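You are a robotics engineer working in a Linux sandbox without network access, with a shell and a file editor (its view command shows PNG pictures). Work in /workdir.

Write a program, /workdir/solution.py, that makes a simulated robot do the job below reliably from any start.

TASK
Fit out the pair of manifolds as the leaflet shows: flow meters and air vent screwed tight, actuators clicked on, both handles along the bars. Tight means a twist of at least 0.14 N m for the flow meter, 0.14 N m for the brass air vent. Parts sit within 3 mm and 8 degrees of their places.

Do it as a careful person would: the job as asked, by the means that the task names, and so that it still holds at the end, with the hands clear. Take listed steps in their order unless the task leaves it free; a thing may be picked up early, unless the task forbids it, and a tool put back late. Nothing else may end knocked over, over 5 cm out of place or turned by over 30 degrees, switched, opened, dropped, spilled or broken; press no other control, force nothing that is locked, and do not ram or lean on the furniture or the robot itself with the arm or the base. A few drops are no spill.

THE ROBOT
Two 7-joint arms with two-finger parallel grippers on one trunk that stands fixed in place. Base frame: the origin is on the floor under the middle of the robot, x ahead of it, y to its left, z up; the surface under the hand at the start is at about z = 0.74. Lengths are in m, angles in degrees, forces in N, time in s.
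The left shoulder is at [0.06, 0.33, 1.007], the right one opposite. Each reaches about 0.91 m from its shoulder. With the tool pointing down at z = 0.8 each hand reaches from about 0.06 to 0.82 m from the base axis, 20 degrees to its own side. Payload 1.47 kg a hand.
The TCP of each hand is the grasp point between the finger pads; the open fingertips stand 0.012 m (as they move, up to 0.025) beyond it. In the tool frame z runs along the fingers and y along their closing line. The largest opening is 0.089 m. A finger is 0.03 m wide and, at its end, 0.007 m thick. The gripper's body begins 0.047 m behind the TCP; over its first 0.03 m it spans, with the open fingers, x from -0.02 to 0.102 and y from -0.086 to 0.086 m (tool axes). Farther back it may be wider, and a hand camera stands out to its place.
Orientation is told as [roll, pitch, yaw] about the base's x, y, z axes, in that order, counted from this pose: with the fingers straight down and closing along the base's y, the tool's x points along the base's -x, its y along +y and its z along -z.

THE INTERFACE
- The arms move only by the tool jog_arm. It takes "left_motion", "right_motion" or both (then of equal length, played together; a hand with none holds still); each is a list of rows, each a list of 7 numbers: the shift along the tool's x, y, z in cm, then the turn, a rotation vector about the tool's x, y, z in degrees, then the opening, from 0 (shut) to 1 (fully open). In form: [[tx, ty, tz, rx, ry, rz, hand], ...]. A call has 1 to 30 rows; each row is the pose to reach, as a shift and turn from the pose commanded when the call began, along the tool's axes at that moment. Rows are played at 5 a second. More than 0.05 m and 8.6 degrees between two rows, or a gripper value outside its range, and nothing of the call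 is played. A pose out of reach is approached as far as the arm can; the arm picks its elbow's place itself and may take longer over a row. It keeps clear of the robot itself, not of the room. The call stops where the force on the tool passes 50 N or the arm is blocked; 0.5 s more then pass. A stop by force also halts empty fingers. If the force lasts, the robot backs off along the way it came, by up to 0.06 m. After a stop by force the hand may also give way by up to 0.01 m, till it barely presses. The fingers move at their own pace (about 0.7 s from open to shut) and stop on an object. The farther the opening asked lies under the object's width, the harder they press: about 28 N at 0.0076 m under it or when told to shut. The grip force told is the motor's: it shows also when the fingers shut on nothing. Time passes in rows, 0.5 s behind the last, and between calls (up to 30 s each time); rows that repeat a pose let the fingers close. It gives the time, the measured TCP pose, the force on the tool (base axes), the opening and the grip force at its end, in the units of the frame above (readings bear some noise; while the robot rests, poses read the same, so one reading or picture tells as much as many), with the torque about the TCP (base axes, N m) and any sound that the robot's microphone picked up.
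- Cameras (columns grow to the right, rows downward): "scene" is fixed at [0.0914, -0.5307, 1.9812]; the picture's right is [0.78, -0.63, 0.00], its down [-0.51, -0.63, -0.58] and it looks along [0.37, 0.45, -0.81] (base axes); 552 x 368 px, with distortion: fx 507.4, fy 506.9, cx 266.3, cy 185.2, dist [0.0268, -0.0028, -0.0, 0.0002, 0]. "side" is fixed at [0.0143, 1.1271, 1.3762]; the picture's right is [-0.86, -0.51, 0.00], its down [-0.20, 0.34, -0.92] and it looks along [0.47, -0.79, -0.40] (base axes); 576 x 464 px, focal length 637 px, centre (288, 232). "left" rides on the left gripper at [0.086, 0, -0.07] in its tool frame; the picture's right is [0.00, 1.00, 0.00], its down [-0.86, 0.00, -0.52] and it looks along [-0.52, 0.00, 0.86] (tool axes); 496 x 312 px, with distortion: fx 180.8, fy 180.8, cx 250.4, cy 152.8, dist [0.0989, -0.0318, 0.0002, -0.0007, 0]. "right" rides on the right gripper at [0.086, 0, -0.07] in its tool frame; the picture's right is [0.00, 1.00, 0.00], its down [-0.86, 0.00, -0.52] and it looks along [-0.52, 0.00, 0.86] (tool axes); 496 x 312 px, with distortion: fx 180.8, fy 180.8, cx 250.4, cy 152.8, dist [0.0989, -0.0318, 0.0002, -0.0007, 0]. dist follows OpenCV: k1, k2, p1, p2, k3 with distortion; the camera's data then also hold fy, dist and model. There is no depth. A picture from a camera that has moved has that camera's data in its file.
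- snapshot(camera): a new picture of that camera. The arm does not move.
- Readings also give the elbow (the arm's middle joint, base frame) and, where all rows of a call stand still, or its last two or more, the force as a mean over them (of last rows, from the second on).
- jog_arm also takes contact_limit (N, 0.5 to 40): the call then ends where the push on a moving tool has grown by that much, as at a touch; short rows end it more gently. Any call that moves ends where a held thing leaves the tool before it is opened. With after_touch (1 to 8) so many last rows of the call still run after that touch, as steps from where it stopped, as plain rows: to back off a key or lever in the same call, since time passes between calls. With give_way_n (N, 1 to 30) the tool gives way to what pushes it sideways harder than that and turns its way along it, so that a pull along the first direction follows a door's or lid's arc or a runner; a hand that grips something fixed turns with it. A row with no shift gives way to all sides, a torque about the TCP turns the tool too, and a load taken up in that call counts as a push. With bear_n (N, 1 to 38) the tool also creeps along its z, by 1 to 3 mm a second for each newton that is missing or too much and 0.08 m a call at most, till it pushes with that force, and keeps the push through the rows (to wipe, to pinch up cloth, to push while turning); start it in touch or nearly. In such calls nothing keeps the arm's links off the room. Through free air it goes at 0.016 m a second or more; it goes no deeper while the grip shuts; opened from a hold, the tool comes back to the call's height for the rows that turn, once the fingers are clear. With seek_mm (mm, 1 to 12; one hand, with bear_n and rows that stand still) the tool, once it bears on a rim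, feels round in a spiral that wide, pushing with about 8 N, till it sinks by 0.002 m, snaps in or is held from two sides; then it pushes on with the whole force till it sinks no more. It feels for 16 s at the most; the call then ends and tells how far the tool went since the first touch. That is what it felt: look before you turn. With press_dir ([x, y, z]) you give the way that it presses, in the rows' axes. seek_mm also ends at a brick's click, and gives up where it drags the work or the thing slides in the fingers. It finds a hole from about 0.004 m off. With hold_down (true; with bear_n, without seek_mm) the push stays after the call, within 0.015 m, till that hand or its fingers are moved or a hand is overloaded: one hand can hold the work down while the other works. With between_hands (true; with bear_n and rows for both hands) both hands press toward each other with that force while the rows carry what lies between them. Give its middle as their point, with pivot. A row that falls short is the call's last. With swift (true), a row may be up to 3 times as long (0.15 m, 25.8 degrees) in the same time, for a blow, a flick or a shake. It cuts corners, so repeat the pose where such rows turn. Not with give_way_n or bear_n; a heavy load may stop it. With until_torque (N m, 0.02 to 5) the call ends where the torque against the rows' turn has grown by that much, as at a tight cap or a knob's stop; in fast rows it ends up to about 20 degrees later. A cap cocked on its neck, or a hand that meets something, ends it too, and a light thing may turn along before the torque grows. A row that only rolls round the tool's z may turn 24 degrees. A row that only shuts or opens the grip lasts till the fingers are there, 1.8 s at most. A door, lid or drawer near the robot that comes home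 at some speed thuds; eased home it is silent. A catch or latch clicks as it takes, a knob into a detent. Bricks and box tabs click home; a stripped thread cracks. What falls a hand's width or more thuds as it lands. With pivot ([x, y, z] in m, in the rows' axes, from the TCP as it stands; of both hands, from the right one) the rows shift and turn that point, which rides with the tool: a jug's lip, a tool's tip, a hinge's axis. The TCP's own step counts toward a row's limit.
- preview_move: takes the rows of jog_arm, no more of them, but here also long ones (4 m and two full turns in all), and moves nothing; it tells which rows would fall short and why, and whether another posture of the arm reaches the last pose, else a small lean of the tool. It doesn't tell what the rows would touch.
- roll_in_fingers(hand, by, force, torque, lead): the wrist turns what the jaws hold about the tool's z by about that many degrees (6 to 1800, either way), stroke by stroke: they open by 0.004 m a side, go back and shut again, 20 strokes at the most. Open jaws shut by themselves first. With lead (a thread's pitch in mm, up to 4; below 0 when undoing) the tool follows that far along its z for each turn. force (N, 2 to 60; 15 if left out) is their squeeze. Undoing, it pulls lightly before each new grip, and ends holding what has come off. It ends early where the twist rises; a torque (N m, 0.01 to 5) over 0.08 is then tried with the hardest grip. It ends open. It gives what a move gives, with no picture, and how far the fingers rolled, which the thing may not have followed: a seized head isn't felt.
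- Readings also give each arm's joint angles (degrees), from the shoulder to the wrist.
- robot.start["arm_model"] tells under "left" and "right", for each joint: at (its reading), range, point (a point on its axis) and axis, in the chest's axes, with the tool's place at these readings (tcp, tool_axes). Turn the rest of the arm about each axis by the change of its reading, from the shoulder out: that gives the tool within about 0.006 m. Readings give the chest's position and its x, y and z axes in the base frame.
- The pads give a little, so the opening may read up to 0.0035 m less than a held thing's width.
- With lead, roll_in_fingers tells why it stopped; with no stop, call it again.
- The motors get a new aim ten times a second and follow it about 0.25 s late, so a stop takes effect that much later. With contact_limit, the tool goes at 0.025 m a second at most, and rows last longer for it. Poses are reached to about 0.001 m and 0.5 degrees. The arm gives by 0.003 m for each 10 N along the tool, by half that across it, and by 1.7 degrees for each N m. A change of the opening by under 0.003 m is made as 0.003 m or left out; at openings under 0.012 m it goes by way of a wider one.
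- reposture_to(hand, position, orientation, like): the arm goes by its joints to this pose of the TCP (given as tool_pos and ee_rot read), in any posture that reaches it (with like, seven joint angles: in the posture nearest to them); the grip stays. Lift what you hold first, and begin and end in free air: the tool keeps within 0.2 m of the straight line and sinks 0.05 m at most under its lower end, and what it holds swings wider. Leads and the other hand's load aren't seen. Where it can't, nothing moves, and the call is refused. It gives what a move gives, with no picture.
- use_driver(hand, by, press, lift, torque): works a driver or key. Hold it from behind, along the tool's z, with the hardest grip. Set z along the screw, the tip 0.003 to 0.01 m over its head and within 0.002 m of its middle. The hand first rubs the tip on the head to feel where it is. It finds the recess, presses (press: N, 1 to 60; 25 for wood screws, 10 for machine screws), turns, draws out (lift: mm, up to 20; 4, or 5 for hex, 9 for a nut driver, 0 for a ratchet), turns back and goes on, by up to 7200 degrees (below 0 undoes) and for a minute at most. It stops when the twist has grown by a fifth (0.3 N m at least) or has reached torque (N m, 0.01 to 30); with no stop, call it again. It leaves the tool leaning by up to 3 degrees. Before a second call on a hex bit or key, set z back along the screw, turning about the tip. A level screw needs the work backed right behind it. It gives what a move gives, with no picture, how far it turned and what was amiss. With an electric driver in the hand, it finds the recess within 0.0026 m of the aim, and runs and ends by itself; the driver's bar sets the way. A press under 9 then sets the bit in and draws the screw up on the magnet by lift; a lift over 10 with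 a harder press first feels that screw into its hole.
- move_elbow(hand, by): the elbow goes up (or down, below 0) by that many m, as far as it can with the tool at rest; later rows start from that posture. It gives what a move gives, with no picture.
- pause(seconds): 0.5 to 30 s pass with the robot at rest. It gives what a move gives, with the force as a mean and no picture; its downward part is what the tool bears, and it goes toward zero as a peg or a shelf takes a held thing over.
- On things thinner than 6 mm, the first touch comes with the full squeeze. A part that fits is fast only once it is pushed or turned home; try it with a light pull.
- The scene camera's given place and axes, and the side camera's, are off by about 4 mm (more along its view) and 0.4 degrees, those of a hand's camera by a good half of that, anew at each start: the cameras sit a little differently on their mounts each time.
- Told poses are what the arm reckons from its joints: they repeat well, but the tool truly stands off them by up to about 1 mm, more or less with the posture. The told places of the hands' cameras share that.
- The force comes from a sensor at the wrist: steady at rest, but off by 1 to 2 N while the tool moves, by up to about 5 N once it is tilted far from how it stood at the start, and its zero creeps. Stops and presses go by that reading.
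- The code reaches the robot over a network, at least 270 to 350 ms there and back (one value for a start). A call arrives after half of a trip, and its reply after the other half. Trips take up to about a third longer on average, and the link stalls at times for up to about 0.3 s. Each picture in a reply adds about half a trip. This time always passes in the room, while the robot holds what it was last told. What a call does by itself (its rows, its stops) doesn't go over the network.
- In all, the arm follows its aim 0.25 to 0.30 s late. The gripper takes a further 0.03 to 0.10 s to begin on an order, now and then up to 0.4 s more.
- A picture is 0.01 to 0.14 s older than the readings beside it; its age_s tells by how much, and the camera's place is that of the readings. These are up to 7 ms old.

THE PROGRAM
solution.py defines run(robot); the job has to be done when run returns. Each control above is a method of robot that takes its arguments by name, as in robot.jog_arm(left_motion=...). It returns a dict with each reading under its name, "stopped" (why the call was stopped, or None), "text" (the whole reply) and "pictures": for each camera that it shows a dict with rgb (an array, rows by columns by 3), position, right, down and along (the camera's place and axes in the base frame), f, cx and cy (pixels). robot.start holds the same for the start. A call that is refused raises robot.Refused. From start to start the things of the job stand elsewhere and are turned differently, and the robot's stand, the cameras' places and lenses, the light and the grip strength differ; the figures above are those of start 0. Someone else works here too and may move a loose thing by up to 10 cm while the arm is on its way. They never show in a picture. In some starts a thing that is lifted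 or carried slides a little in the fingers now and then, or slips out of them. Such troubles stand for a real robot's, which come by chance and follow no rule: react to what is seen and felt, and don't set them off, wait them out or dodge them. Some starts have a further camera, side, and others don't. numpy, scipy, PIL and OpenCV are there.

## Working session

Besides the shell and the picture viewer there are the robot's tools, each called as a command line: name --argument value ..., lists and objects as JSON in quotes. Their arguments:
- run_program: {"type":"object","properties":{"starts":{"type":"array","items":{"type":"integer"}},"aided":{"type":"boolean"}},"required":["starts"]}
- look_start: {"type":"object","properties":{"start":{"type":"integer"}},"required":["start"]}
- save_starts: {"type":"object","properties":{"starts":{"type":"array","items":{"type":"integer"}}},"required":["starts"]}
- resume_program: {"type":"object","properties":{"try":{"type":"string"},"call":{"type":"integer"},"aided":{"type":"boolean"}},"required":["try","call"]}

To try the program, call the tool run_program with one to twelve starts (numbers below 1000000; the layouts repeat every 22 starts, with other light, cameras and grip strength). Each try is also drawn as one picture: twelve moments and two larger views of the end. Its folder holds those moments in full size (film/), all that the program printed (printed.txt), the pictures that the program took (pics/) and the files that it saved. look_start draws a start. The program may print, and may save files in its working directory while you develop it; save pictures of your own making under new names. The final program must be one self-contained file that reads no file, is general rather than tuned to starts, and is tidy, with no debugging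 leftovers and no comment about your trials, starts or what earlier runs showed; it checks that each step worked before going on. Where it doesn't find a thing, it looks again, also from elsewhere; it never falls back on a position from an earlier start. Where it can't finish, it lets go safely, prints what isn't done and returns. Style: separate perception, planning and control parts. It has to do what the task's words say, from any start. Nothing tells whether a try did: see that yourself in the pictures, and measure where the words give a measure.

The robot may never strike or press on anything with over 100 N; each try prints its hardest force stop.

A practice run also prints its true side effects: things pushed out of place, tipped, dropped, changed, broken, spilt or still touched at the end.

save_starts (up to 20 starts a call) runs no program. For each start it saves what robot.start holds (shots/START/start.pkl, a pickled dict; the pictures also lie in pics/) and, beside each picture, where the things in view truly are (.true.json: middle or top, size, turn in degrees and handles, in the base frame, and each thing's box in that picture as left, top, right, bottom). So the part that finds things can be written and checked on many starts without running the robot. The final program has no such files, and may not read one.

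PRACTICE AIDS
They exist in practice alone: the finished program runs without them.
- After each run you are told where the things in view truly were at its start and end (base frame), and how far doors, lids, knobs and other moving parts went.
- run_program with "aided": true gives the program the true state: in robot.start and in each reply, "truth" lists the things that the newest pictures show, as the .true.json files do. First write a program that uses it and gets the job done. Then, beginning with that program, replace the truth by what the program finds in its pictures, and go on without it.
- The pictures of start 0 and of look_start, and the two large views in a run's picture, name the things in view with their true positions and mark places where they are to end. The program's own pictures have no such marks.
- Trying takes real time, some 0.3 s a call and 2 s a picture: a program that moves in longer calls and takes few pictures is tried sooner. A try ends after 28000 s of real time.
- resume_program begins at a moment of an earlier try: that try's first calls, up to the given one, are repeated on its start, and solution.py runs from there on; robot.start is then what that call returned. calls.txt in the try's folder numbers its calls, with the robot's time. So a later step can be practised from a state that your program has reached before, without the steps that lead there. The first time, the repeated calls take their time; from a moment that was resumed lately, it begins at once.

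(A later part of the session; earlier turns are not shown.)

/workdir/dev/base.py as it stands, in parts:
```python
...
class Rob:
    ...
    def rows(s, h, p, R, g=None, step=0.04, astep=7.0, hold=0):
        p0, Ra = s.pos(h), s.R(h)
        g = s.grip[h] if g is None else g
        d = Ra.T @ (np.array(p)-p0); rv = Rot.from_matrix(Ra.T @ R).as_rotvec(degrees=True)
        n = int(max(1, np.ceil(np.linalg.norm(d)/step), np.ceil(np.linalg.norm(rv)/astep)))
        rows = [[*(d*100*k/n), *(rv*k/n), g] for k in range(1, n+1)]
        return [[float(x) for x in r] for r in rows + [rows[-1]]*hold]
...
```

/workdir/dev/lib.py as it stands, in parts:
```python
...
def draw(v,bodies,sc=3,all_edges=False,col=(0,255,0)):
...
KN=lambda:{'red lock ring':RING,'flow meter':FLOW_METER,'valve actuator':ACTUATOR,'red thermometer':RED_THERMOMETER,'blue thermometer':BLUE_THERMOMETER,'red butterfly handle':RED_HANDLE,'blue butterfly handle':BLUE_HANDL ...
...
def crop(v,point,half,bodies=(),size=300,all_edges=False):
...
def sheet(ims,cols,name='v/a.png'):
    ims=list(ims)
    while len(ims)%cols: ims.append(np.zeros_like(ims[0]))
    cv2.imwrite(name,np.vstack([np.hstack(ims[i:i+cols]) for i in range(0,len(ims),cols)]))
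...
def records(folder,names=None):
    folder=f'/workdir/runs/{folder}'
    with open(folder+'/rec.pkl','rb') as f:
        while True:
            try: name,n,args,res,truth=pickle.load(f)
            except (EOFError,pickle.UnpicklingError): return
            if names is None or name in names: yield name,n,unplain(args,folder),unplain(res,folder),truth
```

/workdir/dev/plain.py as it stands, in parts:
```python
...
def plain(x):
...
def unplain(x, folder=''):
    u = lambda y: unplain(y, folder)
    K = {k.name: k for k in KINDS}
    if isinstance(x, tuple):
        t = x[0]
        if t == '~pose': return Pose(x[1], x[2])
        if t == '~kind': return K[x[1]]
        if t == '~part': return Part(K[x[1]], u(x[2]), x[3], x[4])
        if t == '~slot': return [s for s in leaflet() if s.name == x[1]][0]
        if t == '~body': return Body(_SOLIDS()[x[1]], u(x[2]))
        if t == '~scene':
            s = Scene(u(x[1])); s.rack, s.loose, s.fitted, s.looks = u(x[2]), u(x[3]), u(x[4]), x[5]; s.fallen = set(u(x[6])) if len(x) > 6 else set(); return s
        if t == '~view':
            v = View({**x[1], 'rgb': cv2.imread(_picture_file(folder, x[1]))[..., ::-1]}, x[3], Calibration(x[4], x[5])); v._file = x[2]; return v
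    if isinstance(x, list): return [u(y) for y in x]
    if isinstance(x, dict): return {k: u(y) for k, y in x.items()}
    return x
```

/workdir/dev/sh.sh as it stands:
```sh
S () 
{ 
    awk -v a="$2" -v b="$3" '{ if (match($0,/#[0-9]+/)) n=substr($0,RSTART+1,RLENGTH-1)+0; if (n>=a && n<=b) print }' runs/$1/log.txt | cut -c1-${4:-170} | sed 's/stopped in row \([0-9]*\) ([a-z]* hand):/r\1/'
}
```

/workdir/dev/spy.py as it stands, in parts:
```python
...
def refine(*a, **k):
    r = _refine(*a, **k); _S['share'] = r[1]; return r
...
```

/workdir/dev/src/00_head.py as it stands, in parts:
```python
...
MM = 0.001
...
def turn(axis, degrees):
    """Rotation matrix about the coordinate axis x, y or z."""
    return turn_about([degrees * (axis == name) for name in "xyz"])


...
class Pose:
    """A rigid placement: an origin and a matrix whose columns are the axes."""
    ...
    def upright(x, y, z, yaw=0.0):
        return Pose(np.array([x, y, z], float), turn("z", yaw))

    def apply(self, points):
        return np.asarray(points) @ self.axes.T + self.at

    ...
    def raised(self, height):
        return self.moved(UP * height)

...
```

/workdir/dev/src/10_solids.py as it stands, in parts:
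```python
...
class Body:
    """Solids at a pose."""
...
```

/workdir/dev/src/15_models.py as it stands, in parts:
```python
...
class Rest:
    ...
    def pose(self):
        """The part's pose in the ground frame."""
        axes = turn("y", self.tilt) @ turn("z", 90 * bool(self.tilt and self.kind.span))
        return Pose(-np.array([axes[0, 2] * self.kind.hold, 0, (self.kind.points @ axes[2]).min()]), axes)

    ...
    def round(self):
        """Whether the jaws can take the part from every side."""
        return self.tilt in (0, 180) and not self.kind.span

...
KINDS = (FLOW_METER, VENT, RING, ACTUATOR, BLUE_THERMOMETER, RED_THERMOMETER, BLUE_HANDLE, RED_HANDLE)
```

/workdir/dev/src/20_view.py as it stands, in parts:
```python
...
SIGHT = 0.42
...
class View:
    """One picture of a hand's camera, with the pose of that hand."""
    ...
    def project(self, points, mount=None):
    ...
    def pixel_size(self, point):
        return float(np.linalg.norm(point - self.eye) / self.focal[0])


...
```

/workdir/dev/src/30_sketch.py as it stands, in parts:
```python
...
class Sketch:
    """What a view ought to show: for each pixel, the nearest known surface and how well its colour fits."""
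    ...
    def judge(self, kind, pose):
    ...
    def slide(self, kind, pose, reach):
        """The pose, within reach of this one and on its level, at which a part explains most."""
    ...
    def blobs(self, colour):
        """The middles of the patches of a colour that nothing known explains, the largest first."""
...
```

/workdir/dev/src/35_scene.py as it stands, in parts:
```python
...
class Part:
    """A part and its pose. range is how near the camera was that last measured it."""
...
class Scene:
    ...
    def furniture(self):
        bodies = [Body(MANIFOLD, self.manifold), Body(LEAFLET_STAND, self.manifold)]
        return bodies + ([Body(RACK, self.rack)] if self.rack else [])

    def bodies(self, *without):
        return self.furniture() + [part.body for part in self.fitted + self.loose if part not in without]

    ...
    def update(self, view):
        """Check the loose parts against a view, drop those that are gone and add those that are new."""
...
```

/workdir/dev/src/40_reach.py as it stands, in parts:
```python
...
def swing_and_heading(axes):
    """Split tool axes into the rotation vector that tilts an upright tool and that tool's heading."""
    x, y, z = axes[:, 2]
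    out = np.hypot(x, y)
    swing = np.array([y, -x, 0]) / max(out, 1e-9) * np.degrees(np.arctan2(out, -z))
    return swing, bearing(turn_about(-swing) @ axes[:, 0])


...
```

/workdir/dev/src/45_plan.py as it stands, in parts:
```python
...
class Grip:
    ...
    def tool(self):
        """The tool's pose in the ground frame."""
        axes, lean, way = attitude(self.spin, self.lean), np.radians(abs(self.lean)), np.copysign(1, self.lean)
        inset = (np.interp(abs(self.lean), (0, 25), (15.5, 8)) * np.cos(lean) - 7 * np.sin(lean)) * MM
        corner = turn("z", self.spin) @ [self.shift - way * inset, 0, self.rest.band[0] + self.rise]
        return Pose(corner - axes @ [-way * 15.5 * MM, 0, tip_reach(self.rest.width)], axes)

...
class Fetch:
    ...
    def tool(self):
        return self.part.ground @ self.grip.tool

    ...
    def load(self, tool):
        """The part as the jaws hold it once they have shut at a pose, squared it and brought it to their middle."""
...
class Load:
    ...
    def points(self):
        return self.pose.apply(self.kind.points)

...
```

```bash
cd /workdir; . dev/sh.sh; S 023_start36 568 586 230; S 023_start40 116 126 230; S 023_start40 516 526 200;  S 023_start27 781 792 200
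```

```text
 #568 t1271 l jog1 [562.6 512.2 784.8] h15 l0 F [0.4, 0.0, -0.6] Tz -0.01 o41.1  
 #569 t1273 l jog6 [562.2 512.5 857.5] h15 l0 F [0.6, 0.2, -1.4] Tz -0.02 o41.1 J-16,20,-5,111,2,50,-6 
> seat 
 #570 t1274 l jog1 [561.9 512.4 879.2] h15 l0 F [0.7, 0.1, -1.2] Tz -0.01 o41.1  
 #571 t1277 l jog11 [605.8 94.4 904.9] h-60 l1 F [0.6, 0.3, -1.0] Tz 0.0 o41.1 J9,28,18,92,-9,62,-31 
 #572 t1278 l jog1 [604.7 94.3 905.1] h-60 l1 F [0.5, 0.3, -1.0] Tz -0.01 o41.1  
 #573 snapshot left
 * sight_slot d[-0.40 -0.49 -0.00] r[ 0. -0. -0.] sh0.88 (0.1s)
 > sink true-est [0.5 0.3 -5.2] tilt 0/0.2 yaw -177/-75
 #574 t1280 l jog1 [604.3 94.3 890.7] h-60 l1 F [0.2, 0.0, -1.3] Tz -0.01 o41.1  
 #575 t1284 l jog21 con=3.0 [604.9 94.2 876.9] h-60 l1 F [0.6, 0.1, -0.2] Tz -0.01 o40.8 J9,29,17,94,-10,58,-31 r13 TOUCH
 #576 t1291 l jog2 bea=8.0 [603.4 94.8 877.3] h-60 l2 F [1.0, -0.3, -0.5] Tz 0.0 o40.8  the left tool went since the first touch: [-0.0018, 0.0005, 0.0006] | r2 it sank and bears again, or is held from t
 #577 t1308 l jog2 bea=8.0 [603.5 94.4 876.8] h-60 l2 F [3.1, -0.4, 3.3] Tz 0.0 o40.8  the left tool went since the first touch: [-0.0003, -0.0001, -0.0003]
 #578 t1310 l jog1 [603.3 94.8 879.7] h-60 l2 F [4.7, -1.3, -3.0] Tz -0.02 o40.8  
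 * sink False 10.4 seeks 2
 #579 t1311 l jog3 [602.2 94.6 906.4] h-60 l2 F [0.4, 0.0, -1.2] Tz -0.01 o40.8  
 #580 t1312 l jog1 [604.1 94.5 906.3] h-60 l0 F [0.4, 0.1, -1.4] Tz -0.01 o40.8  
 #581 snapshot left
 * sight_slot d[-0.56 -0.05 -0.00] r[0. 0. 0.] sh0.71 (0.0s)
 > sink true-est [0.2 0.0 -8.4] tilt 1/0.2 yaw -177/-75
 #582 t1314 l jog1 [604.5 94.6 891.5] h-60 l0 F [0.2, 0.1, -0.9] Tz -0.01 o40.8  
 #583 t1318 l jog21 con=3.0 [604.8 95.3 877.1] h-60 l0 F [1.1, 0.5, -0.1] Tz -0.02 o40.8 J9,29,17,94,-9,58,-31 r14 TOUCH
 #584 t1335 l jog2 bea=8.0 [605.5 94.1 876.7] h-60 l1 F [5.5, 4.5, 4.5] Tz -0.02 o40.8  the left tool went since the first touch: [0.0007, -0.0008, -0.0003]
 #585 t1336 l jog1 [605.4 93.9 879.4] h-60 l1 F [9.0, 2.7, -3.4] Tz 0.01 o40.8  
 * sink False 10.1 seeks 1
 #586 t1338 l jog3 [600.5 90.0 904.7] h-60 l2 F [0.4, 0.3, -1.2] Tz 0.0 o40.8  
 #116 snapshot right
 * sight_slot d[-0.24 0.51 0.00] r[-0. -0.  0.] sh0.93 (0.0s)
 > sink true-est [0.4 0.5 0.1] tilt 0/0.4 yaw -3/60
 #117 t273 r jog1 [654.7 5.3 907.7] h45 l9 F [-0.1, 0.2, -0.6] Tz 0.0 o24.8  
 #118 t277 r jog17 con=3.0 [655.0 5.3 894.8] h45 l9 F [-0.3, 0.6, -0.4] Tz -0.01 o24.8 J20,40,13,76,-8,56,-12 r14 TOUCH
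 #119 t295 r jog2 bea=8.0 [654.0 4.3 891.1] h44 l11 F [0.0, 3.5, 6.4] Tz -0.05 o24.8  the right tool went since the first touch: [-0.0003, -0.0004, -0.0002]
 #120 t296 r jog1 [654.0 4.3 891.1] h44 l11 F [5.3, 6.6, -3.7] Tz -0.05 o24.8  
 * sink False -0.1 seeks 1
 #121 t297 r jog3 [653.0 0.8 922.1] h44 l10 F [-0.2, 0.8, -0.9] Tz 0.0 o24.8  
 #122 t299 r jog6 [654.1 4.6 891.2] h44 l10 F [-1.2, 0.4, -0.5] Tz 0.0 o24.8 J19,39,13,78,-7,54,-12 
 #123 t301 r jog3 [653.9 4.5 922.5] h44 l10 F [-0.2, 0.1, -0.4] Tz -0.01 o24.8  
 ! seat the right arm does not reach its goal
> set_down 
 #124 t306 r jog14 [512.2 -529.9 880.5] h-24 l10 F [0.1, 0.7, -0.4] Tz -0.02 o24.8 J-12,5,-12,130,2,35,-1 
 #125 t307 r jog1 [510.1 -529.0 880.3] h-24 l10 F [-0.2, 0.4, -0.4] Tz -0.01 o24.8  
 #126 t311 r jog13 con=7.0 [510.1 -529.2 804.5] h-24 l10 F [-0.2, 0.7, 0.3] Tz -0.01 o24.8 J-13,14,-10,132,6,24,-4 
 #516 snapshot left
 * is_there True true-est [-0.3 -0.1 0.0] tilt 0/0.0 yaw -112/-0 (0.1s)
===== actuator 4 n516 t1186 real1196
* fetch left actuator [533.9 237.4 740.0] tilt0 lean0 spin345 rise2 shift0 back0 (0.4s)
#517 t1191 l jog13 [533.9 238.0 856.6] h-15 l0 F [0.0, -0.1, -0.5] Tz 0.03 o42.0 J-9,11,20,123,-5,46,-0 
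#518 t1192 l jog1 [534.3 237.9 856.7] h-16 l0 F [-0.1, -0.3, -0.3] Tz 0.03 o50.0  
#519 snapshot left
* update missing {} rack [561 -399 740] (2.1s)
> take 
 #520 t1196 l jog1 [534.3 237.9 856.7] h-16 l0 F [-0.1, -0.3, -0.4] Tz 0.02 o50.0  
 #521 t1200 l jog12 con=7.0 [533.9 237.1 784.8] h-15 l0 F [0.0, -0.2, 0.1] Tz 0.03 o50.0 J-7,20,18,125,-10,36,4 
 #522 snapshot left
 * sight_resting actuator d[0.00 0.00 0.00] r[0. 0. 0.] sh0.10 true-est [-13.0 62.6 -0.0] tilt 0/0.0 yaw -89/-0 (0.0s)
 #523 t1202 l jog1 [533.6 237.2 785.0] h-15 l0 F [0.2, -0.3, -0.3] Tz 0.03 o50.0  
 #524 t1203 l jog1 [533.6 237.2 785.0] h-15 l0 F [-0.2, -0.3, -0.1] Tz 0.03 o0.0  
 #525 t1205 l jog1 [533.6 237.2 785.0] h-15 l0 F [0.1, -0.1, -0.2] Tz 0.03 o50.0  
 #526 t1207 l jog6 [534.3 237.1 856.6] h-15 l0 F [-0.2, -0.3, -0.4] Tz 0.02 o50.0 J-8,12,20,123,-5,46,0 
 ! take the fingers missed the actuator
===== actuator 4 n526 t1207 real1215
* fetch left actuator [473.2 145.5 740.0] tilt0 lean0 spin330 rise2 shift0 back0 (0.4s)
 #781 t1616 r jog5 [655.2 -134.7 951.3] h65 l0 F [0.6, -0.4, 0.2] Tz -0.01 o41.0  
===== actuator 4 n781 t1616 real1922
* fetch left actuator [511.7 441.2 740.0] tilt0 lean0 spin15 rise2 shift0 back0 (0.2s)
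> park 
 #782 t1620 r jog10 [421.2 -421.4 1030.0] h0 l0 F [0.4, -0.9, 0.3] Tz 0.0 o41.0 J-10,-21,-4,127,-1,74,-13 
 #783 t1621 r rep0 [420.2 -419.9 1030.0] h0 l0 F [0.8, -0.7, 0.3] Tz 0.0 o41.0 J-6,-21,-7,127,-3,74,-12 
#784 t1623 l jog5 [512.0 441.6 856.6] h15 l0 F [-0.2, -0.4, -0.3] Tz 0.04 o50.7  
#785 snapshot left
* update missing {'flow meter': 3} rack [644 -274 740] (1.2s)
> take 
 #786 t1626 l jog1 [511.7 441.2 856.1] h15 l0 F [-0.2, -0.4, -0.4] Tz 0.03 o50.7  
 #787 t1629 l jog12 con=7.0 [511.6 441.2 785.0] h15 l0 F [-0.3, 0.0, -0.2] Tz 0.03 o50.7 J-6,17,-8,129,4,34,-1 
 #788 snapshot left
 * sight_resting actuator d[0.00 0.00 0.00] r[0. 0. 0.] sh0.08 true-est [57.3 35.7 0.0] tilt 0/0.1 yaw -73/0 (0.1s)
 #789 t1631 l jog1 [511.6 441.3 785.2] h15 l0 F [-0.3, 0.1, -0.1] Tz 0.03 o50.7  
 #790 t1633 l jog1 [511.6 441.3 785.2] h15 l0 F [-0.3, 0.0, -0.2] Tz 0.02 o0.0  
 #791 t1634 l jog1 [511.6 441.3 785.2] h15 l0 F [-0.2, 0.0, -0.2] Tz 0.03 o50.7  
 #792 t1637 l jog6 [511.5 440.9 857.1] h15 l0 F [-0.4, -0.2, -0.6] Tz 0.02 o50.7 J-6,8,-8,127,2,45,0 
 ! take the fingers missed the actuator
===== actuator 4 n792 t1637 real1938
* fetch left actuator [480.0 321.0 740.0] tilt0 lean0 spin0 rise2 shift0 back0 (0.3s)
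```

```bash
cd /workdir; export OMP_NUM_THREADS=1; cat > /tmp/s1.py <<'E'
exec(open('/workdir/dev/lib.py').read())
TN={'lock ring': 'red lock ring', 'actuator': 'valve actuator', 'red handle': 'red butterfly handle', 'blue handle': 'blue butterfly handle'}
D=[]
for run in sorted(glob.glob('/workdir/runs/023*')):
    run=run.split('/')[-1]
    for name,n,a,r,T in records(run,['sight_slot']):
        if len(a)<4: continue
        v,S,sl,b=a; k=sl.kind
        ts=[t for t in T if t['name']==TN.get(k.name,k.name)]
        mid=b.pose.apply([0,0,k.points[:,2].max()/2]); tr=None
        if ts:
            t=min(ts,key=lambda t:np.linalg.norm(t['centre']-mid))
            if np.linalg.norm(t['centre']-mid)<0.04: tr=np.r_[(t['centre']-mid)[:2],t['foot_top_z'][0]-b.pose.apply(k.points)[:,2].min(),t['tilt']/1000]
        D.append((run,n,plain(v),plain(S),k.name,plain(b.pose),tr))
pickle.dump(D,open('/tmp/held.pkl','wb')); print(len(D))
ims=[]
for run,n,v,S,kn,p,tr in D:
    if tr is not None and (abs(tr[2])>0.0025 or tr[3]>0.003): 
        print(run,n,kn,np.round(tr*1000,1)); v=unplain(v,'/workdir/runs/'+run); k=[k for k in KINDS if k.name==kn][0]; p=unplain(p)
        ims.append(crop(v,p.apply([0,0,0.015]),0.05,[Body(k.solids,p)],240))
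sheet(ims[:24],6)
E
mkdir -p v; python /tmp/s1.py
```

```text
Traceback (most recent call last):
  File "/tmp/s1.py", line 14, in <module>
    D.append((run,n,plain(v),plain(S),k.name,plain(b.pose),tr))
                    ~~~~~^^^
  File "<string>", line 10, in plain
AttributeError: 'View' object has no attribute '_pic'
```

View /workdir/v/a.png

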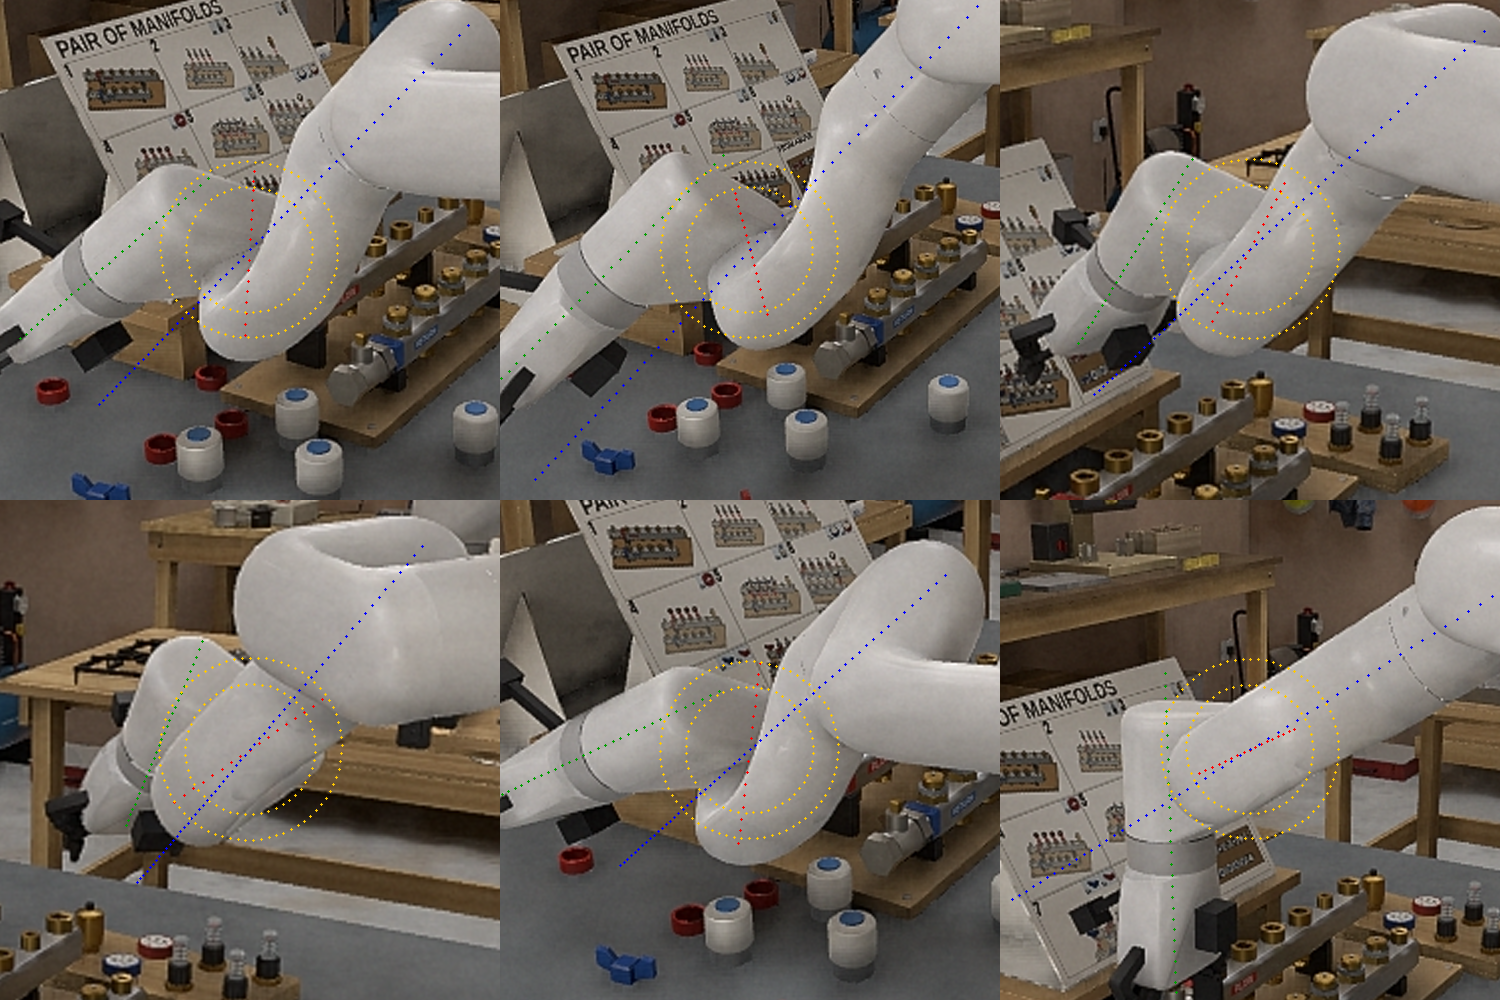

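```bash
cd /workdir; export OMP_NUM_THREADS=1; sed -i "s/v._file = x\[2\]; return v/v._file, v._pic, v._opening = x[2], x[1], x[3]; return v/" dev/plain.py; python /tmp/s1.py
```

```text
127
023_start27 47 flow meter [-0.3  1.4 -7.4  0. ]
023_start27 55 flow meter [-0.3  1.6 -7.7  3. ]
023_start36 182 flow meter [-0.5 -2.2 10.4  2. ]
023_start36 187 flow meter [ 0.1 -2.1 10.7  2. ]
023_start36 573 actuator [ 0.5  0.9 -5.1  0. ]
023_start36 581 actuator [ 0.5  0.5 -8.3  1. ]
023_start36 862 blue handle [-1.7 -0.1  0.1 91. ]
023_start36 869 blue handle [-1.3 -0.8 -0.2 91. ]
023_start36 956 blue handle [-1.6 -0.1 -0.4 91. ]
023_start36 963 blue handle [-1.3  0.5  0.5 91. ]
023_start36 1002 blue handle [-1.6 -1.5  0.1 90. ]
023_start36 1009 blue handle [-1.3 -1.1  0.2 90. ]
023_start36 1074 blue handle [-2.90e+00  1.00e-01 -2.30e+00  1.04e+02]
023_start42 329 flow meter [ 3.1  3.9 10.5  0. ]
023_start42 334 flow meter [ 3.1  3.6 10.8  0. ]
```

View /workdir/v/a.png

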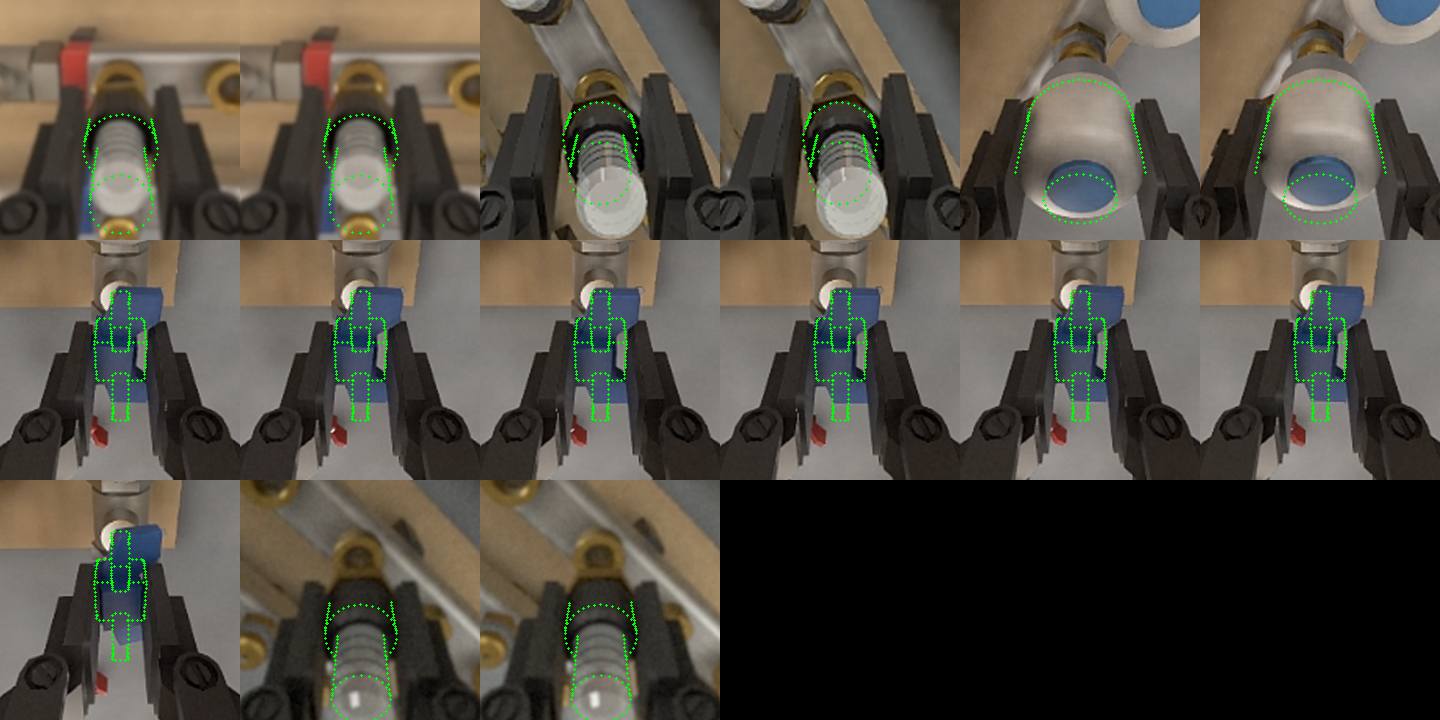

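```bash
cd /workdir; export OMP_NUM_THREADS=1; cat > /tmp/s2.py <<'E'
exec(open('/workdir/dev/lib.py').read())
D=pickle.load(open('/tmp/held.pkl','rb')); K={k.name:k for k in KINDS}
def sight(view,kind,pose,others):
    frame=Pose(pose.apply([0,0,np.mean(kind.band)]),turn('z',swing_and_heading(view.tool.axes)[1]))
    res=[]
    for drop in np.arange(0,21,2.5):
        p,sh=refine([view],Body(kind.solids,pose.raised(-drop*MM)),frame.raised(-drop*MM),(0.5,0.5,2,0.01,1,0.01),others,(3,2,1.5))
        res.append((sh-0.004*drop,sh,p))
    _,sh,p=max(res,key=lambda r:r[0]); return p,sh,res[0][1]
by={}
for run,n,v,S,kn,p,tr in D:
    v=unplain(v,'/workdir/runs/'+run); S=unplain(S); p=unplain(p); t=time.time()
    q,sh,sh0=sight(v,K[kn],p,S.bodies()); dz=(q.at-p.at)[2]*1000
    e=None if tr is None else dz-tr[2]*1000
    by.setdefault(kn,[]).append((dz,e,sh))
    if e is None and abs(dz)>1.5 or e is not None and (abs(e)>1.3 or abs(tr[2])>0.002) or sh<0.5: print(run,n,kn,'dz %.1f'%dz,'true',None if tr is None else np.round(tr[2:]*1000,1),'sh %.2f sh0 %.2f'%(sh,sh0),'%.1fs'%(time.time()-t))
for k,r in by.items():
    e=[x[1] for x in r if x[1] is not None]; print(k,len(r),'err med %.2f mad %.2f'%(np.median(e),np.median(np.abs(e-np.median(e)))) if e else np.round([x[0] for x in r],1),'share',np.round(np.percentile([x[2] for x in r],[0,20,50]),2))
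E
python /tmp/s2.py
```

```text
023_start23 47 flow meter dz 2.0 true [-0.2  1. ] sh 0.91 sh0 0.91 0.3s
023_start23 120 flow meter dz 1.4 true [0.1 0. ] sh 0.88 sh0 0.88 0.3s
023_start23 470 lock ring dz -2.2 true [-0.5  0. ] sh 0.87 sh0 0.87 0.3s
023_start23 522 actuator dz 2.4 true [0.3 0. ] sh 0.92 sh0 0.92 0.3s
023_start23 553 actuator dz 2.2 true [0.8 0. ] sh 0.83 sh0 0.83 0.3s
023_start23 664 blue handle dz 0.8 true [0.4 0. ] sh 0.47 sh0 0.47 0.4s
023_start24 47 flow meter dz 2.4 true [-0.7  1. ] sh 0.89 sh0 0.89 0.3s
023_start24 588 actuator dz 1.8 true [-0.3  0. ] sh 0.92 sh0 0.92 0.3s
023_start24 620 actuator dz 2.1 true [0. 1.] sh 0.92 sh0 0.92 0.3s
023_start27 47 flow meter dz -6.0 true [-7.4  0. ] sh 0.65 sh0 0.39 0.3s
023_start27 55 flow meter dz -6.5 true [-7.7  3. ] sh 0.57 sh0 0.39 0.3s
023_start27 726 air vent dz -2.3 true None sh 0.68 sh0 0.68 0.3s
023_start27 804 actuator dz 1.5 true [-0.2  0. ] sh 0.83 sh0 0.83 0.3s
023_start27 836 actuator dz 1.3 true [-0.  0.] sh 0.79 sh0 0.79 0.3s
023_start27 865 actuator dz 1.8 true [0.3 0. ] sh 0.89 sh0 0.89 0.4s
023_start36 182 flow meter dz 1.3 true [10.4  2. ] sh 0.56 sh0 0.56 0.3s
023_start36 187 flow meter dz 1.6 true [10.7  2. ] sh 0.60 sh0 0.60 0.3s
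023_start36 363 air vent dz -0.2 true None sh 0.44 sh0 0.41 0.3s
023_start36 368 air vent dz 0.1 true None sh 0.43 sh0 0.43 0.3s
023_start36 480 lock ring dz 1.8 true [2.2 0. ] sh 0.90 sh0 0.90 0.3s
023_start36 573 actuator dz -3.2 true [-5.1  0. ] sh 0.91 sh0 0.39 0.3s
023_start36 581 actuator dz -5.7 true [-8.3  1. ] sh 0.90 sh0 0.44 0.3s
023_start36 607 actuator dz 2.2 true [0.2 0. ] sh 0.84 sh0 0.84 0.3s
023_start36 667 actuator dz 2.3 true [-0.3  1. ] sh 0.92 sh0 0.92 0.3s
023_start36 862 blue handle dz 2.5 true [ 0.1 91. ] sh 0.27 sh0 0.27 0.4s
023_start36 869 blue handle dz -1.0 true [-0.2 91. ] sh 0.20 sh0 0.20 0.4s
023_start36 956 blue handle dz -19.1 true [-0.4 91. ] sh 0.29 sh0 0.19 0.4s
023_start36 963 blue handle dz -8.0 true [ 0.5 91. ] sh 0.29 sh0 0.22 0.4s
023_start36 1002 blue handle dz 1.9 true [ 0.1 90. ] sh 0.26 sh0 0.26 0.4s
023_start36 1009 blue handle dz 1.8 true [ 0.2 90. ] sh 0.27 sh0 0.27 0.4s
023_start36 1074 blue handle dz -7.9 true [ -2.3 104. ] sh 0.23 sh0 0.12 0.4s
023_start38 49 flow meter dz 2.3 true [-0.1  1. ] sh 0.75 sh0 0.75 0.3s
023_start40 599 actuator dz 1.5 true [-0.3  0. ] sh 0.80 sh0 0.80 0.4s
023_start42 329 flow meter dz 0.3 true [10.5  0. ] sh 0.40 sh0 0.40 0.3s
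023_start42 334 flow meter dz -1.3 true [10.8  0. ] sh 0.43 sh0 0.38 0.4s
flow meter 31 err med 0.20 mad 0.63 share [0.4  0.65 0.75]
air vent 10 [-0.1 -0.6 -2.3 -0.2  0.1 -0.2 -1.3 -0.4 -0.3 -0. ] share [0.43 0.59 0.7 ]
lock ring 22 err med -0.41 mad 0.26 share [0.7  0.76 0.81]
actuator 30 err med 1.06 mad 0.84 share [0.68 0.74 0.77]
blue thermometer 7 err med -0.77 mad 0.33 share [0.8  0.86 0.95]
red thermometer 6 err med -0.66 mad 0.28 share [0.8  0.82 0.94]
blue handle 14 err med -0.06 mad 0.99 share [0.2  0.27 0.38]
red handle 7 err med 0.17 mad 0.43 share [0.57 0.61 0.66]
```

```bash
cd /workdir; export OMP_NUM_THREADS=1; for r in runs/023*; do echo $r; grep "update" $r/log.txt | head -7 | sed 's/.*missing //; s/flow meter/fm/; s/lock ring/lr/; s/actuator/ac/; s/ thermometer/T/g; s/ handle/H/g; s/air vent/av/' | tr -d "'" | cut -c1-110; done; cat > /tmp/u1.py <<'E'
exec(open('/workdir/dev/lib.py').read())
run=sys.argv[1]; ns=eval(sys.argv[2]); ims=[]
for name,n,a,r,T in records(run,['update']):
    if n in ns:
        S,v=a; S.update(v)
        im=draw(v,[p.body for p in S.loose]+S.furniture()[2:],sc=float(sys.argv[3]) if len(sys.argv)>3 else 1.5); cv2.putText(im,str(n),(5,20),0,0.7,(0,255,255),2); ims.append(im)
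        print(n,[(p.kind.name,np.round(p.pose.at*1000).astype(int).tolist(),round(p.pose.tilt)) for p in S.loose if np.linalg.norm(p.pose.at-v.eye)<0.42])
sheet(ims,2)
E
grep -B1 update runs/023_start42/log.txt | grep snapshot | head -12 | tr '\n' ' '
```

```text
runs/023_start22
{fm: 2, lr: 4, ac: 4, blueH: 1, redH: 1} rack [635 -299 740] (0.8s)
{lr: 4, ac: 4, blueH: 1, redH: 1} rack [635 -299 740] (0.6s)
{ac: 2, redH: 1} rack [635 -299 740] (1.5s)
{ac: 2, redH: 1} rack [635 -299 740] (0.9s)
{ac: 1} rack [635 -299 740] (1.0s)
{} rack [635 -299 740] (1.1s)
{} rack [635 -299 740] (1.1s)
runs/023_start23
{fm: 2, lr: 4, ac: 4, blueH: 1, redH: 1} rack [708 -332 740] (0.6s)
{fm: 1, lr: 4, ac: 4, blueH: 1, redH: 1} rack [708 -332 740] (0.4s)
{fm: 1, lr: 2, ac: 2} rack [708 -332 740] (1.5s)
{fm: 1, ac: 2} rack [708 -332 740] (0.8s)
{fm: 1, ac: 2} rack [708 -332 740] (1.4s)
{fm: 1} rack [708 -332 740] (1.4s)
{fm: 1} rack [708 -332 740] (1.0s)
runs/023_start24
{lr: 4, ac: 4, blueH: 1, redH: 1} rack [645 -300 740] (1.1s)
{fm: 1, lr: 4, ac: 4, blueH: 1, redH: 1} rack [645 -300 740] (0.5s)
{fm: 1, ac: 2} rack [645 -300 740] (1.5s)
{fm: 1, ac: 2} rack [645 -300 740] (1.3s)
{fm: 1, ac: 1} rack [645 -300 740] (1.1s)
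{fm: 1} rack [645 -300 740] (1.1s)
{fm: 1} rack [645 -300 740] (1.0s)
runs/023_start27
{lr: 4, ac: 4, blueH: 1, redH: 1} rack [644 -274 740] (0.8s)
{lr: 4, ac: 4, blueH: 1, redH: 1} rack [644 -274 740] (0.6s)
{lr: 1, ac: 3, redH: 1} rack [644 -274 740] (1.3s)
{ac: 2} rack [644 -274 740] (0.9s)
{ac: 1} rack [644 -274 740] (1.3s)
{} rack [644 -274 740] (1.0s)
{} rack [644 -274 740] (0.8s)
runs/023_start36
{fm: 3, lr: 4, ac: 4, blueT: 1, blueH: 1, redH: 1} rack None (0.6s)
{fm: 1, lr: 4, ac: 4, blueH: 1, redH: 1} rack [596 -232 740] (0.7s)
{fm: 1, ac: 3, redH: 1} rack [596 -232 740] (1.4s)
{fm: 1, ac: 2} rack [596 -232 740] (1.0s)
{fm: 1, ac: 1} rack [596 -232 740] (0.8s)
{fm: 1} rack [596 -232 740] (1.0s)
{fm: 1} rack [596 -232 740] (1.2s)
runs/023_start38
{fm: 1, lr: 4, ac: 4, blueH: 1, redH: 1} rack [801 -334 740] (0.8s)
{lr: 4, ac: 4, blueH: 1, redH: 1} rack [801 -334 740] (0.2s)
{ac: 2, redH: 1} rack [801 -334 740] (1.2s)
{ac: 2} rack [801 -334 740] (0.6s)
{ac: 1} rack [801 -334 740] (0.8s)
{} rack [801 -334 740] (1.1s)
{} rack [801 -334 740] (0.7s)
runs/023_start40
{fm: 3, av: 1, lr: 4, ac: 4, redT: 1, blueH: 1, redH: 1} rack None (0.8s)
{fm: 2, lr: 4, ac: 4, blueH: 1, redH: 1} rack [561 -399 740] (0.7s)
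{fm: 2, ac: 2, blueH: 1, redH: 1} rack [561 -399 740] (1.5s)
{fm: 2, ac: 2, redH: 1} rack [561 -399 740] (0.5s)
{fm: 2, ac: 1} rack [561 -399 740] (0.9s)
{fm: 2, ac: 1} rack [561 -399 740] (1.9s)
{ac: 1} rack [561 -399 740] (0.6s)
runs/023_start42
{fm: 2, lr: 4, ac: 4, blueH: 1, redH: 1} rack None (0.7s)
{lr: 4, ac: 4, blueH: 1, redH: 1} rack [571 -300 740] (0.8s)
{ac: 2, blueH: 1} rack [571 -300 740] (1.3s)
{ac: 2} rack [571 -300 740] (0.6s)
{ac: 1} rack [571 -300 740] (0.9s)
{} rack [571 -300 740] (1.6s)
{} rack [571 -300 740] (1.2s)
#12 snapshot right #14 snapshot right #28 snapshot left #30 snapshot left #32 snapshot left #34 snapshot left #36 snapshot left #38 snapshot left #110 snapshot right #112 snapshot right #114 snapshot right #116 snapshot right 
```

```bash
cd /workdir; export OMP_NUM_THREADS=1; python /tmp/u1.py 023_start42 "[12,14,110,112,114,116]"; cp v/a.png v/b.png; python - <<'E'
exec(open('/workdir/dev/lib.py').read())
for name,n,a,r,T in records('023_start36',['sight_slot']):
    if n==862: print([t for t in T if 'handle' in t['name']]); print({t['name'] for t in T})
E
```

```text
12 [('blue thermometer', [609, -273, 740], 0), ('red thermometer', [592, -344, 740], 0), ('flow meter', [537, -256, 740], 0), ('flow meter', [527, -327, 740], 0), ('air vent', [666, -324, 740], 0)]
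14 [('blue thermometer', [615, -274, 740], 0), ('red thermometer', [598, -344, 740], 0), ('flow meter', [544, -257, 740], 0), ('flow meter', [527, -327, 740], 0), ('air vent', [672, -325, 740], 0), ('flow meter', [482, -243, 750], 0), ('flow meter', [466, -311, 750], 0)]
110 [('blue thermometer', [617, -272, 740], 0), ('red thermometer', [599, -345, 740], 0), ('flow meter', [544, -257, 740], 0), ('flow meter', [528, -327, 740], 0), ('air vent', [672, -325, 740], 0), ('flow meter', [465, -311, 750], 0)]
112 [('blue thermometer', [617, -272, 740], 0), ('red thermometer', [599, -345, 740], 0), ('flow meter', [545, -257, 740], 0), ('flow meter', [528, -326, 740], 0), ('air vent', [672, -325, 740], 0), ('flow meter', [465, -311, 750], 0)]
114 [('blue thermometer', [617, -272, 740], 0), ('red thermometer', [599, -345, 740], 0), ('flow meter', [545, -257, 740], 0), ('flow meter', [528, -326, 740], 0), ('air vent', [672, -325, 740], 0), ('flow meter', [465, -311, 750], 0)]
116 [('blue thermometer', [617, -272, 740], 0), ('red thermometer', [599, -345, 740], 0), ('flow meter', [545, -257, 740], 0), ('flow meter', [528, -326, 740], 0), ('air vent', [672, -325, 740], 0), ('flow meter', [465, -311, 750], 0)]
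[{'name': 'red butterfly handle', 'centre': [0.646, 0.501, 0.752], 'size': [0.058, 0.02, 0.025], 'yaw': -33.0, 'tilt': 0, 'foot_top_z': [0.74, 0.765]}, {'name': 'blue butterfly handle', 'centre': [0.603, 0.284, 0.867], 'size': [0.058, 0.02, 0.025], 'yaw': -93.0, 'tilt': 91, 'foot_top_z': [0.857, 0.877]}]
{'flow meter', 'red lock ring', 'blue thermometer', 'red thermometer', 'red butterfly handle', 'valve actuator', 'blue butterfly handle'}
```

View /workdir/v/b.png

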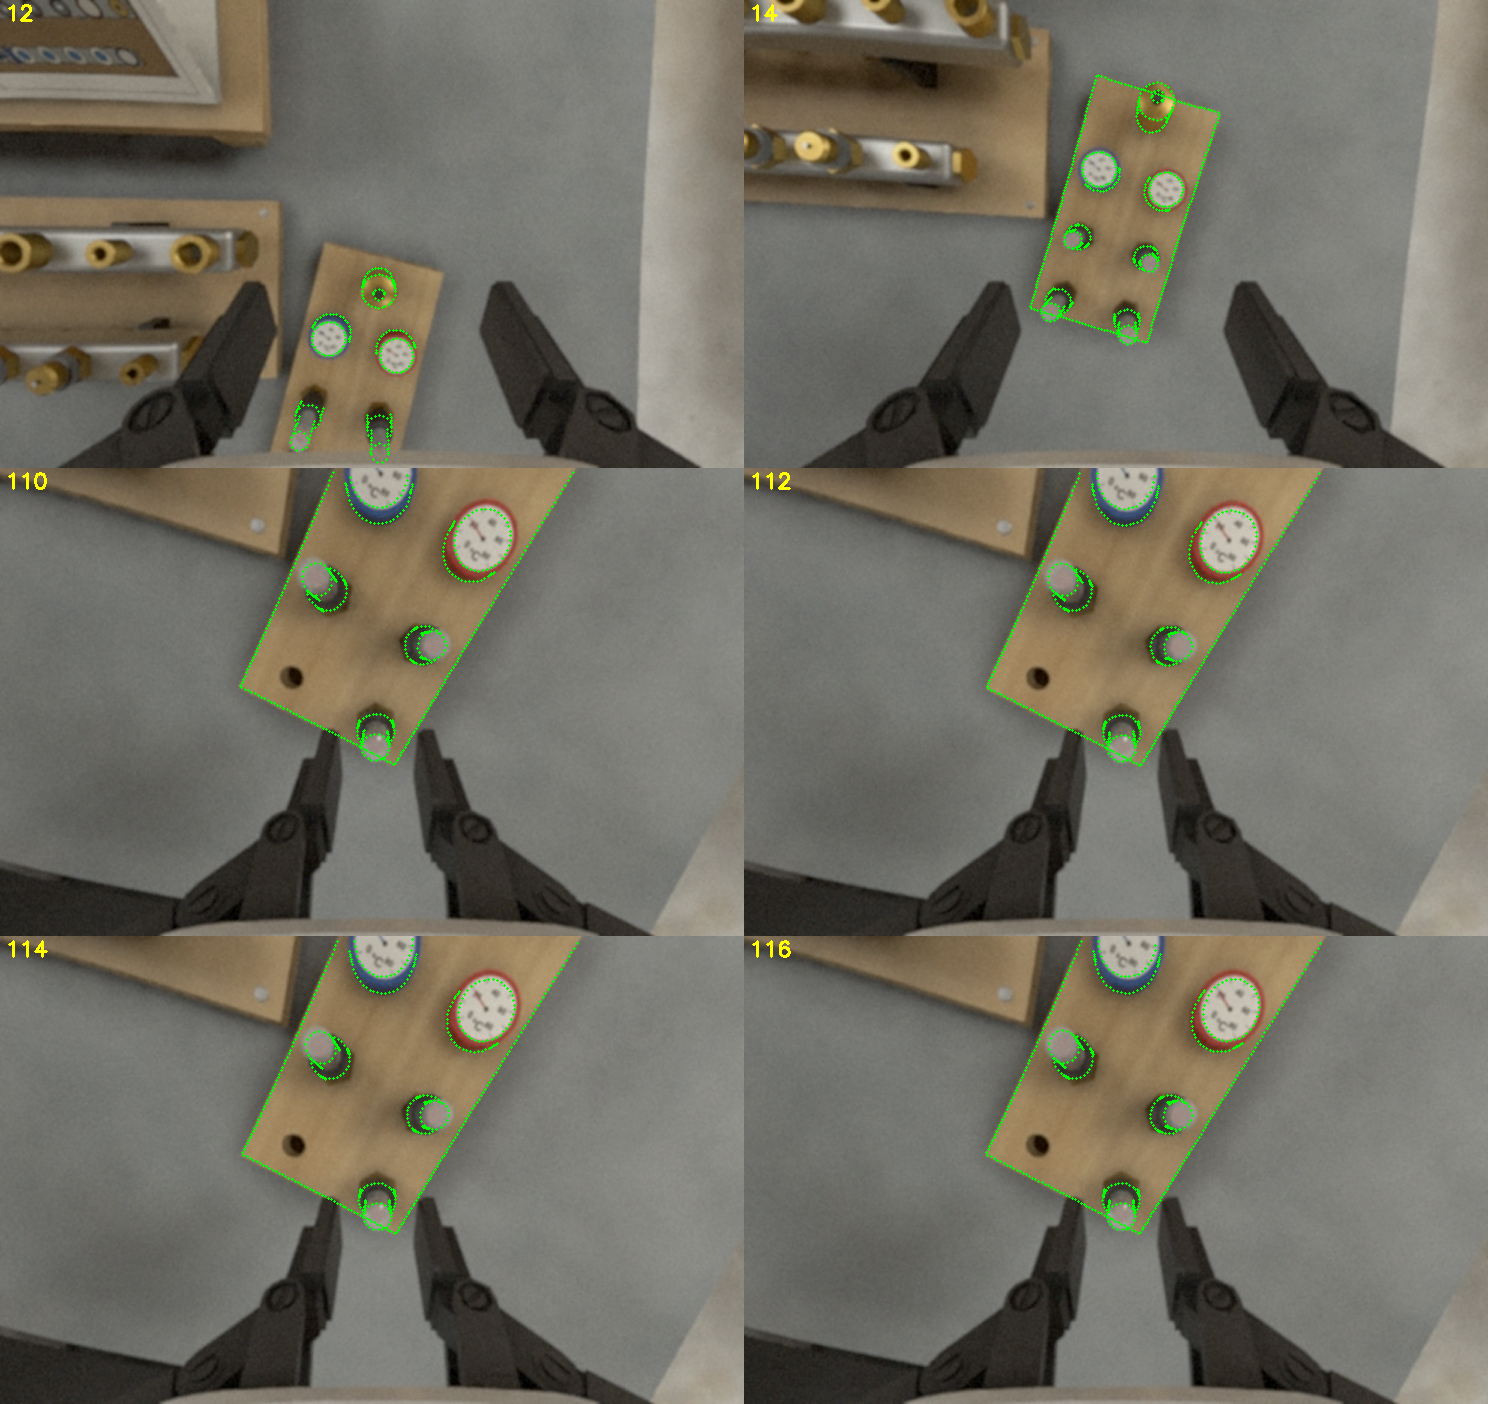

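```bash
cd /workdir; export OMP_NUM_THREADS=1; cat > /tmp/u2.py <<'E'
exec(open('/workdir/dev/lib.py').read())
K=KN(); rows={}; ims=[]
for run in sorted(glob.glob('/workdir/runs/023*')):
    run=run.split('/')[-1]; R=list(records(run,['update'])); rack=R[3][2][0].rack
    for name,n,a,r,T in R[:12]:
        S,v=a; S.rack=rack
        P=[Part(K[t['name']],Pose.upright(*t['centre'][:2],t['foot_top_z'][0],t['yaw'])) for t in T if t['name'] in K and t['tilt']<4 and t['foot_top_z'][0]<0.76]
        for p in P:
            if np.linalg.norm(p.middle-v.eye)>SIGHT: continue
            others=S.furniture()+[q.body for q in S.fitted+P if q is not p]
            sk=Sketch(v,others); m0=sk.judge(p.kind,p.pose)
            if m0.shown<0.8: continue
            m=sk.judge(p.kind,sk.slide(p.kind,p.pose,8*MM))
            pose,sh=refine([v],Body(p.kind.solids,m.pose),Pose(m.pose.apply(p.kind.mark)),(4,4,.1,.1,.1,8 if p.kind.period==180 else .1),others)
            bl=sk.blobs(p.kind.colour); d=min([np.linalg.norm(b-v.project(p.middle))*v.pixel_size(p.middle)*1000 for b in bl],default=99)
            row=(m.agreement,m.novelty,m.spill,sh,np.linalg.norm((m.pose.at-p.pose.at)[:2])*1000,np.linalg.norm((pose.at-p.pose.at)[:2])*1000,d)
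            rows.setdefault(p.kind.name.split()[-1],[]).append(row)
            if m.agreement<0.45 or m.novelty<0.12 or m.spill>0.25 or sh<0.45 or d>25:
                if len(ims)<24:
                    im=crop(v,p.middle,0.04,[],240); c=v.colours; cm=np.dstack([c['pale'],c['brass'],c[p.kind.colour]])*255; v2=View.__new__(View); v2.__dict__.update(v.__dict__); v2.image=cm[...,::-1]
                    ims+=[im,crop(v2,p.middle,0.04,[Body(p.kind.solids,pose)],240)]; print(run,n,p.kind.name,np.round(row,2))
for k,r in rows.items():
    r=np.array(r); print(k,len(r),'fail agree/nov/spill/share/blob',(r[:,0]<.45).sum(),(r[:,1]<.12).sum(),(r[:,2]>.25).sum(),(r[:,3]<.45).sum(),(r[:,6]>25).sum(),'p10',np.round(np.percentile(r,10,0),2),'p90',np.round(np.percentile(r,90,0),2))
sheet(ims,6)
E
python /tmp/u2.py
```

```text
023_start22 122 flow meter [ 0.82 -0.07  0.    0.8   2.26  1.14  6.06]
023_start22 123 flow meter [ 0.84 -0.06  0.    0.84  2.25  1.15  5.3 ]
023_start23 12 flow meter [9.0000e-01 2.2000e-01 0.0000e+00 8.8000e-01 8.0000e-02 7.7000e-01
 2.8971e+02]
023_start23 12 flow meter [9.1000e-01 3.1000e-01 0.0000e+00 8.5000e-01 3.0000e-02 8.0000e-01
 3.4068e+02]
023_start23 14 flow meter [7.1000e-01 5.0000e-02 0.0000e+00 9.4000e-01 1.4400e+00 1.1800e+00
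 1.4948e+02]
023_start24 14 flow meter [7.5000e-01 3.0000e-02 0.0000e+00 8.7000e-01 1.4400e+00 8.9000e-01
 1.0554e+02]
023_start24 109 flow meter [0.91 0.46 0.25 0.85 1.81 1.09 4.61]
023_start27 14 flow meter [8.8000e-01 9.0000e-02 0.0000e+00 9.4000e-01 1.4500e+00 2.3900e+00
 1.2412e+02]
023_start36 276 flow meter [0.99 0.09 0.   0.88 0.07 0.55 7.65]
023_start38 12 flow meter [0.91 0.07 0.   0.94 0.11 1.13 5.91]
023_start40 132 flow meter [ 0.84 -0.01  0.    0.76  1.51  0.69  5.42]
023_start40 133 flow meter [ 0.79 -0.    0.    0.76  1.52  0.68  7.  ]
thermometer 88 fail agree/nov/spill/share/blob 0 0 0 0 0 p10 [0.84 0.73 0.   0.93 0.04 0.33 0.98] p90 [ 1.    0.92  0.    1.    1.97  1.72 14.86]
meter 141 fail agree/nov/spill/share/blob 0 11 1 0 5 p10 [0.86 0.14 0.   0.78 0.06 0.35 1.77] p90 [0.97 0.5  0.01 0.94 1.99 1.66 8.11]
ring 100 fail agree/nov/spill/share/blob 0 0 0 0 0 p10 [0.99 0.85 0.   0.86 0.06 0.36 1.4 ] p90 [1.   0.97 0.01 1.   1.91 1.74 4.69]
actuator 79 fail agree/nov/spill/share/blob 0 0 0 0 0 p10 [1.   0.48 0.   0.92 0.04 0.28 1.19] p90 [1.   0.85 0.   1.   1.46 1.42 5.63]
handle 52 fail agree/nov/spill/share/blob 0 0 0 0 0 p10 [0.98 0.87 0.   0.56 0.07 0.37 1.6 ] p90 [1.   1.   0.09 0.86 2.11 2.09 6.4 ]
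```

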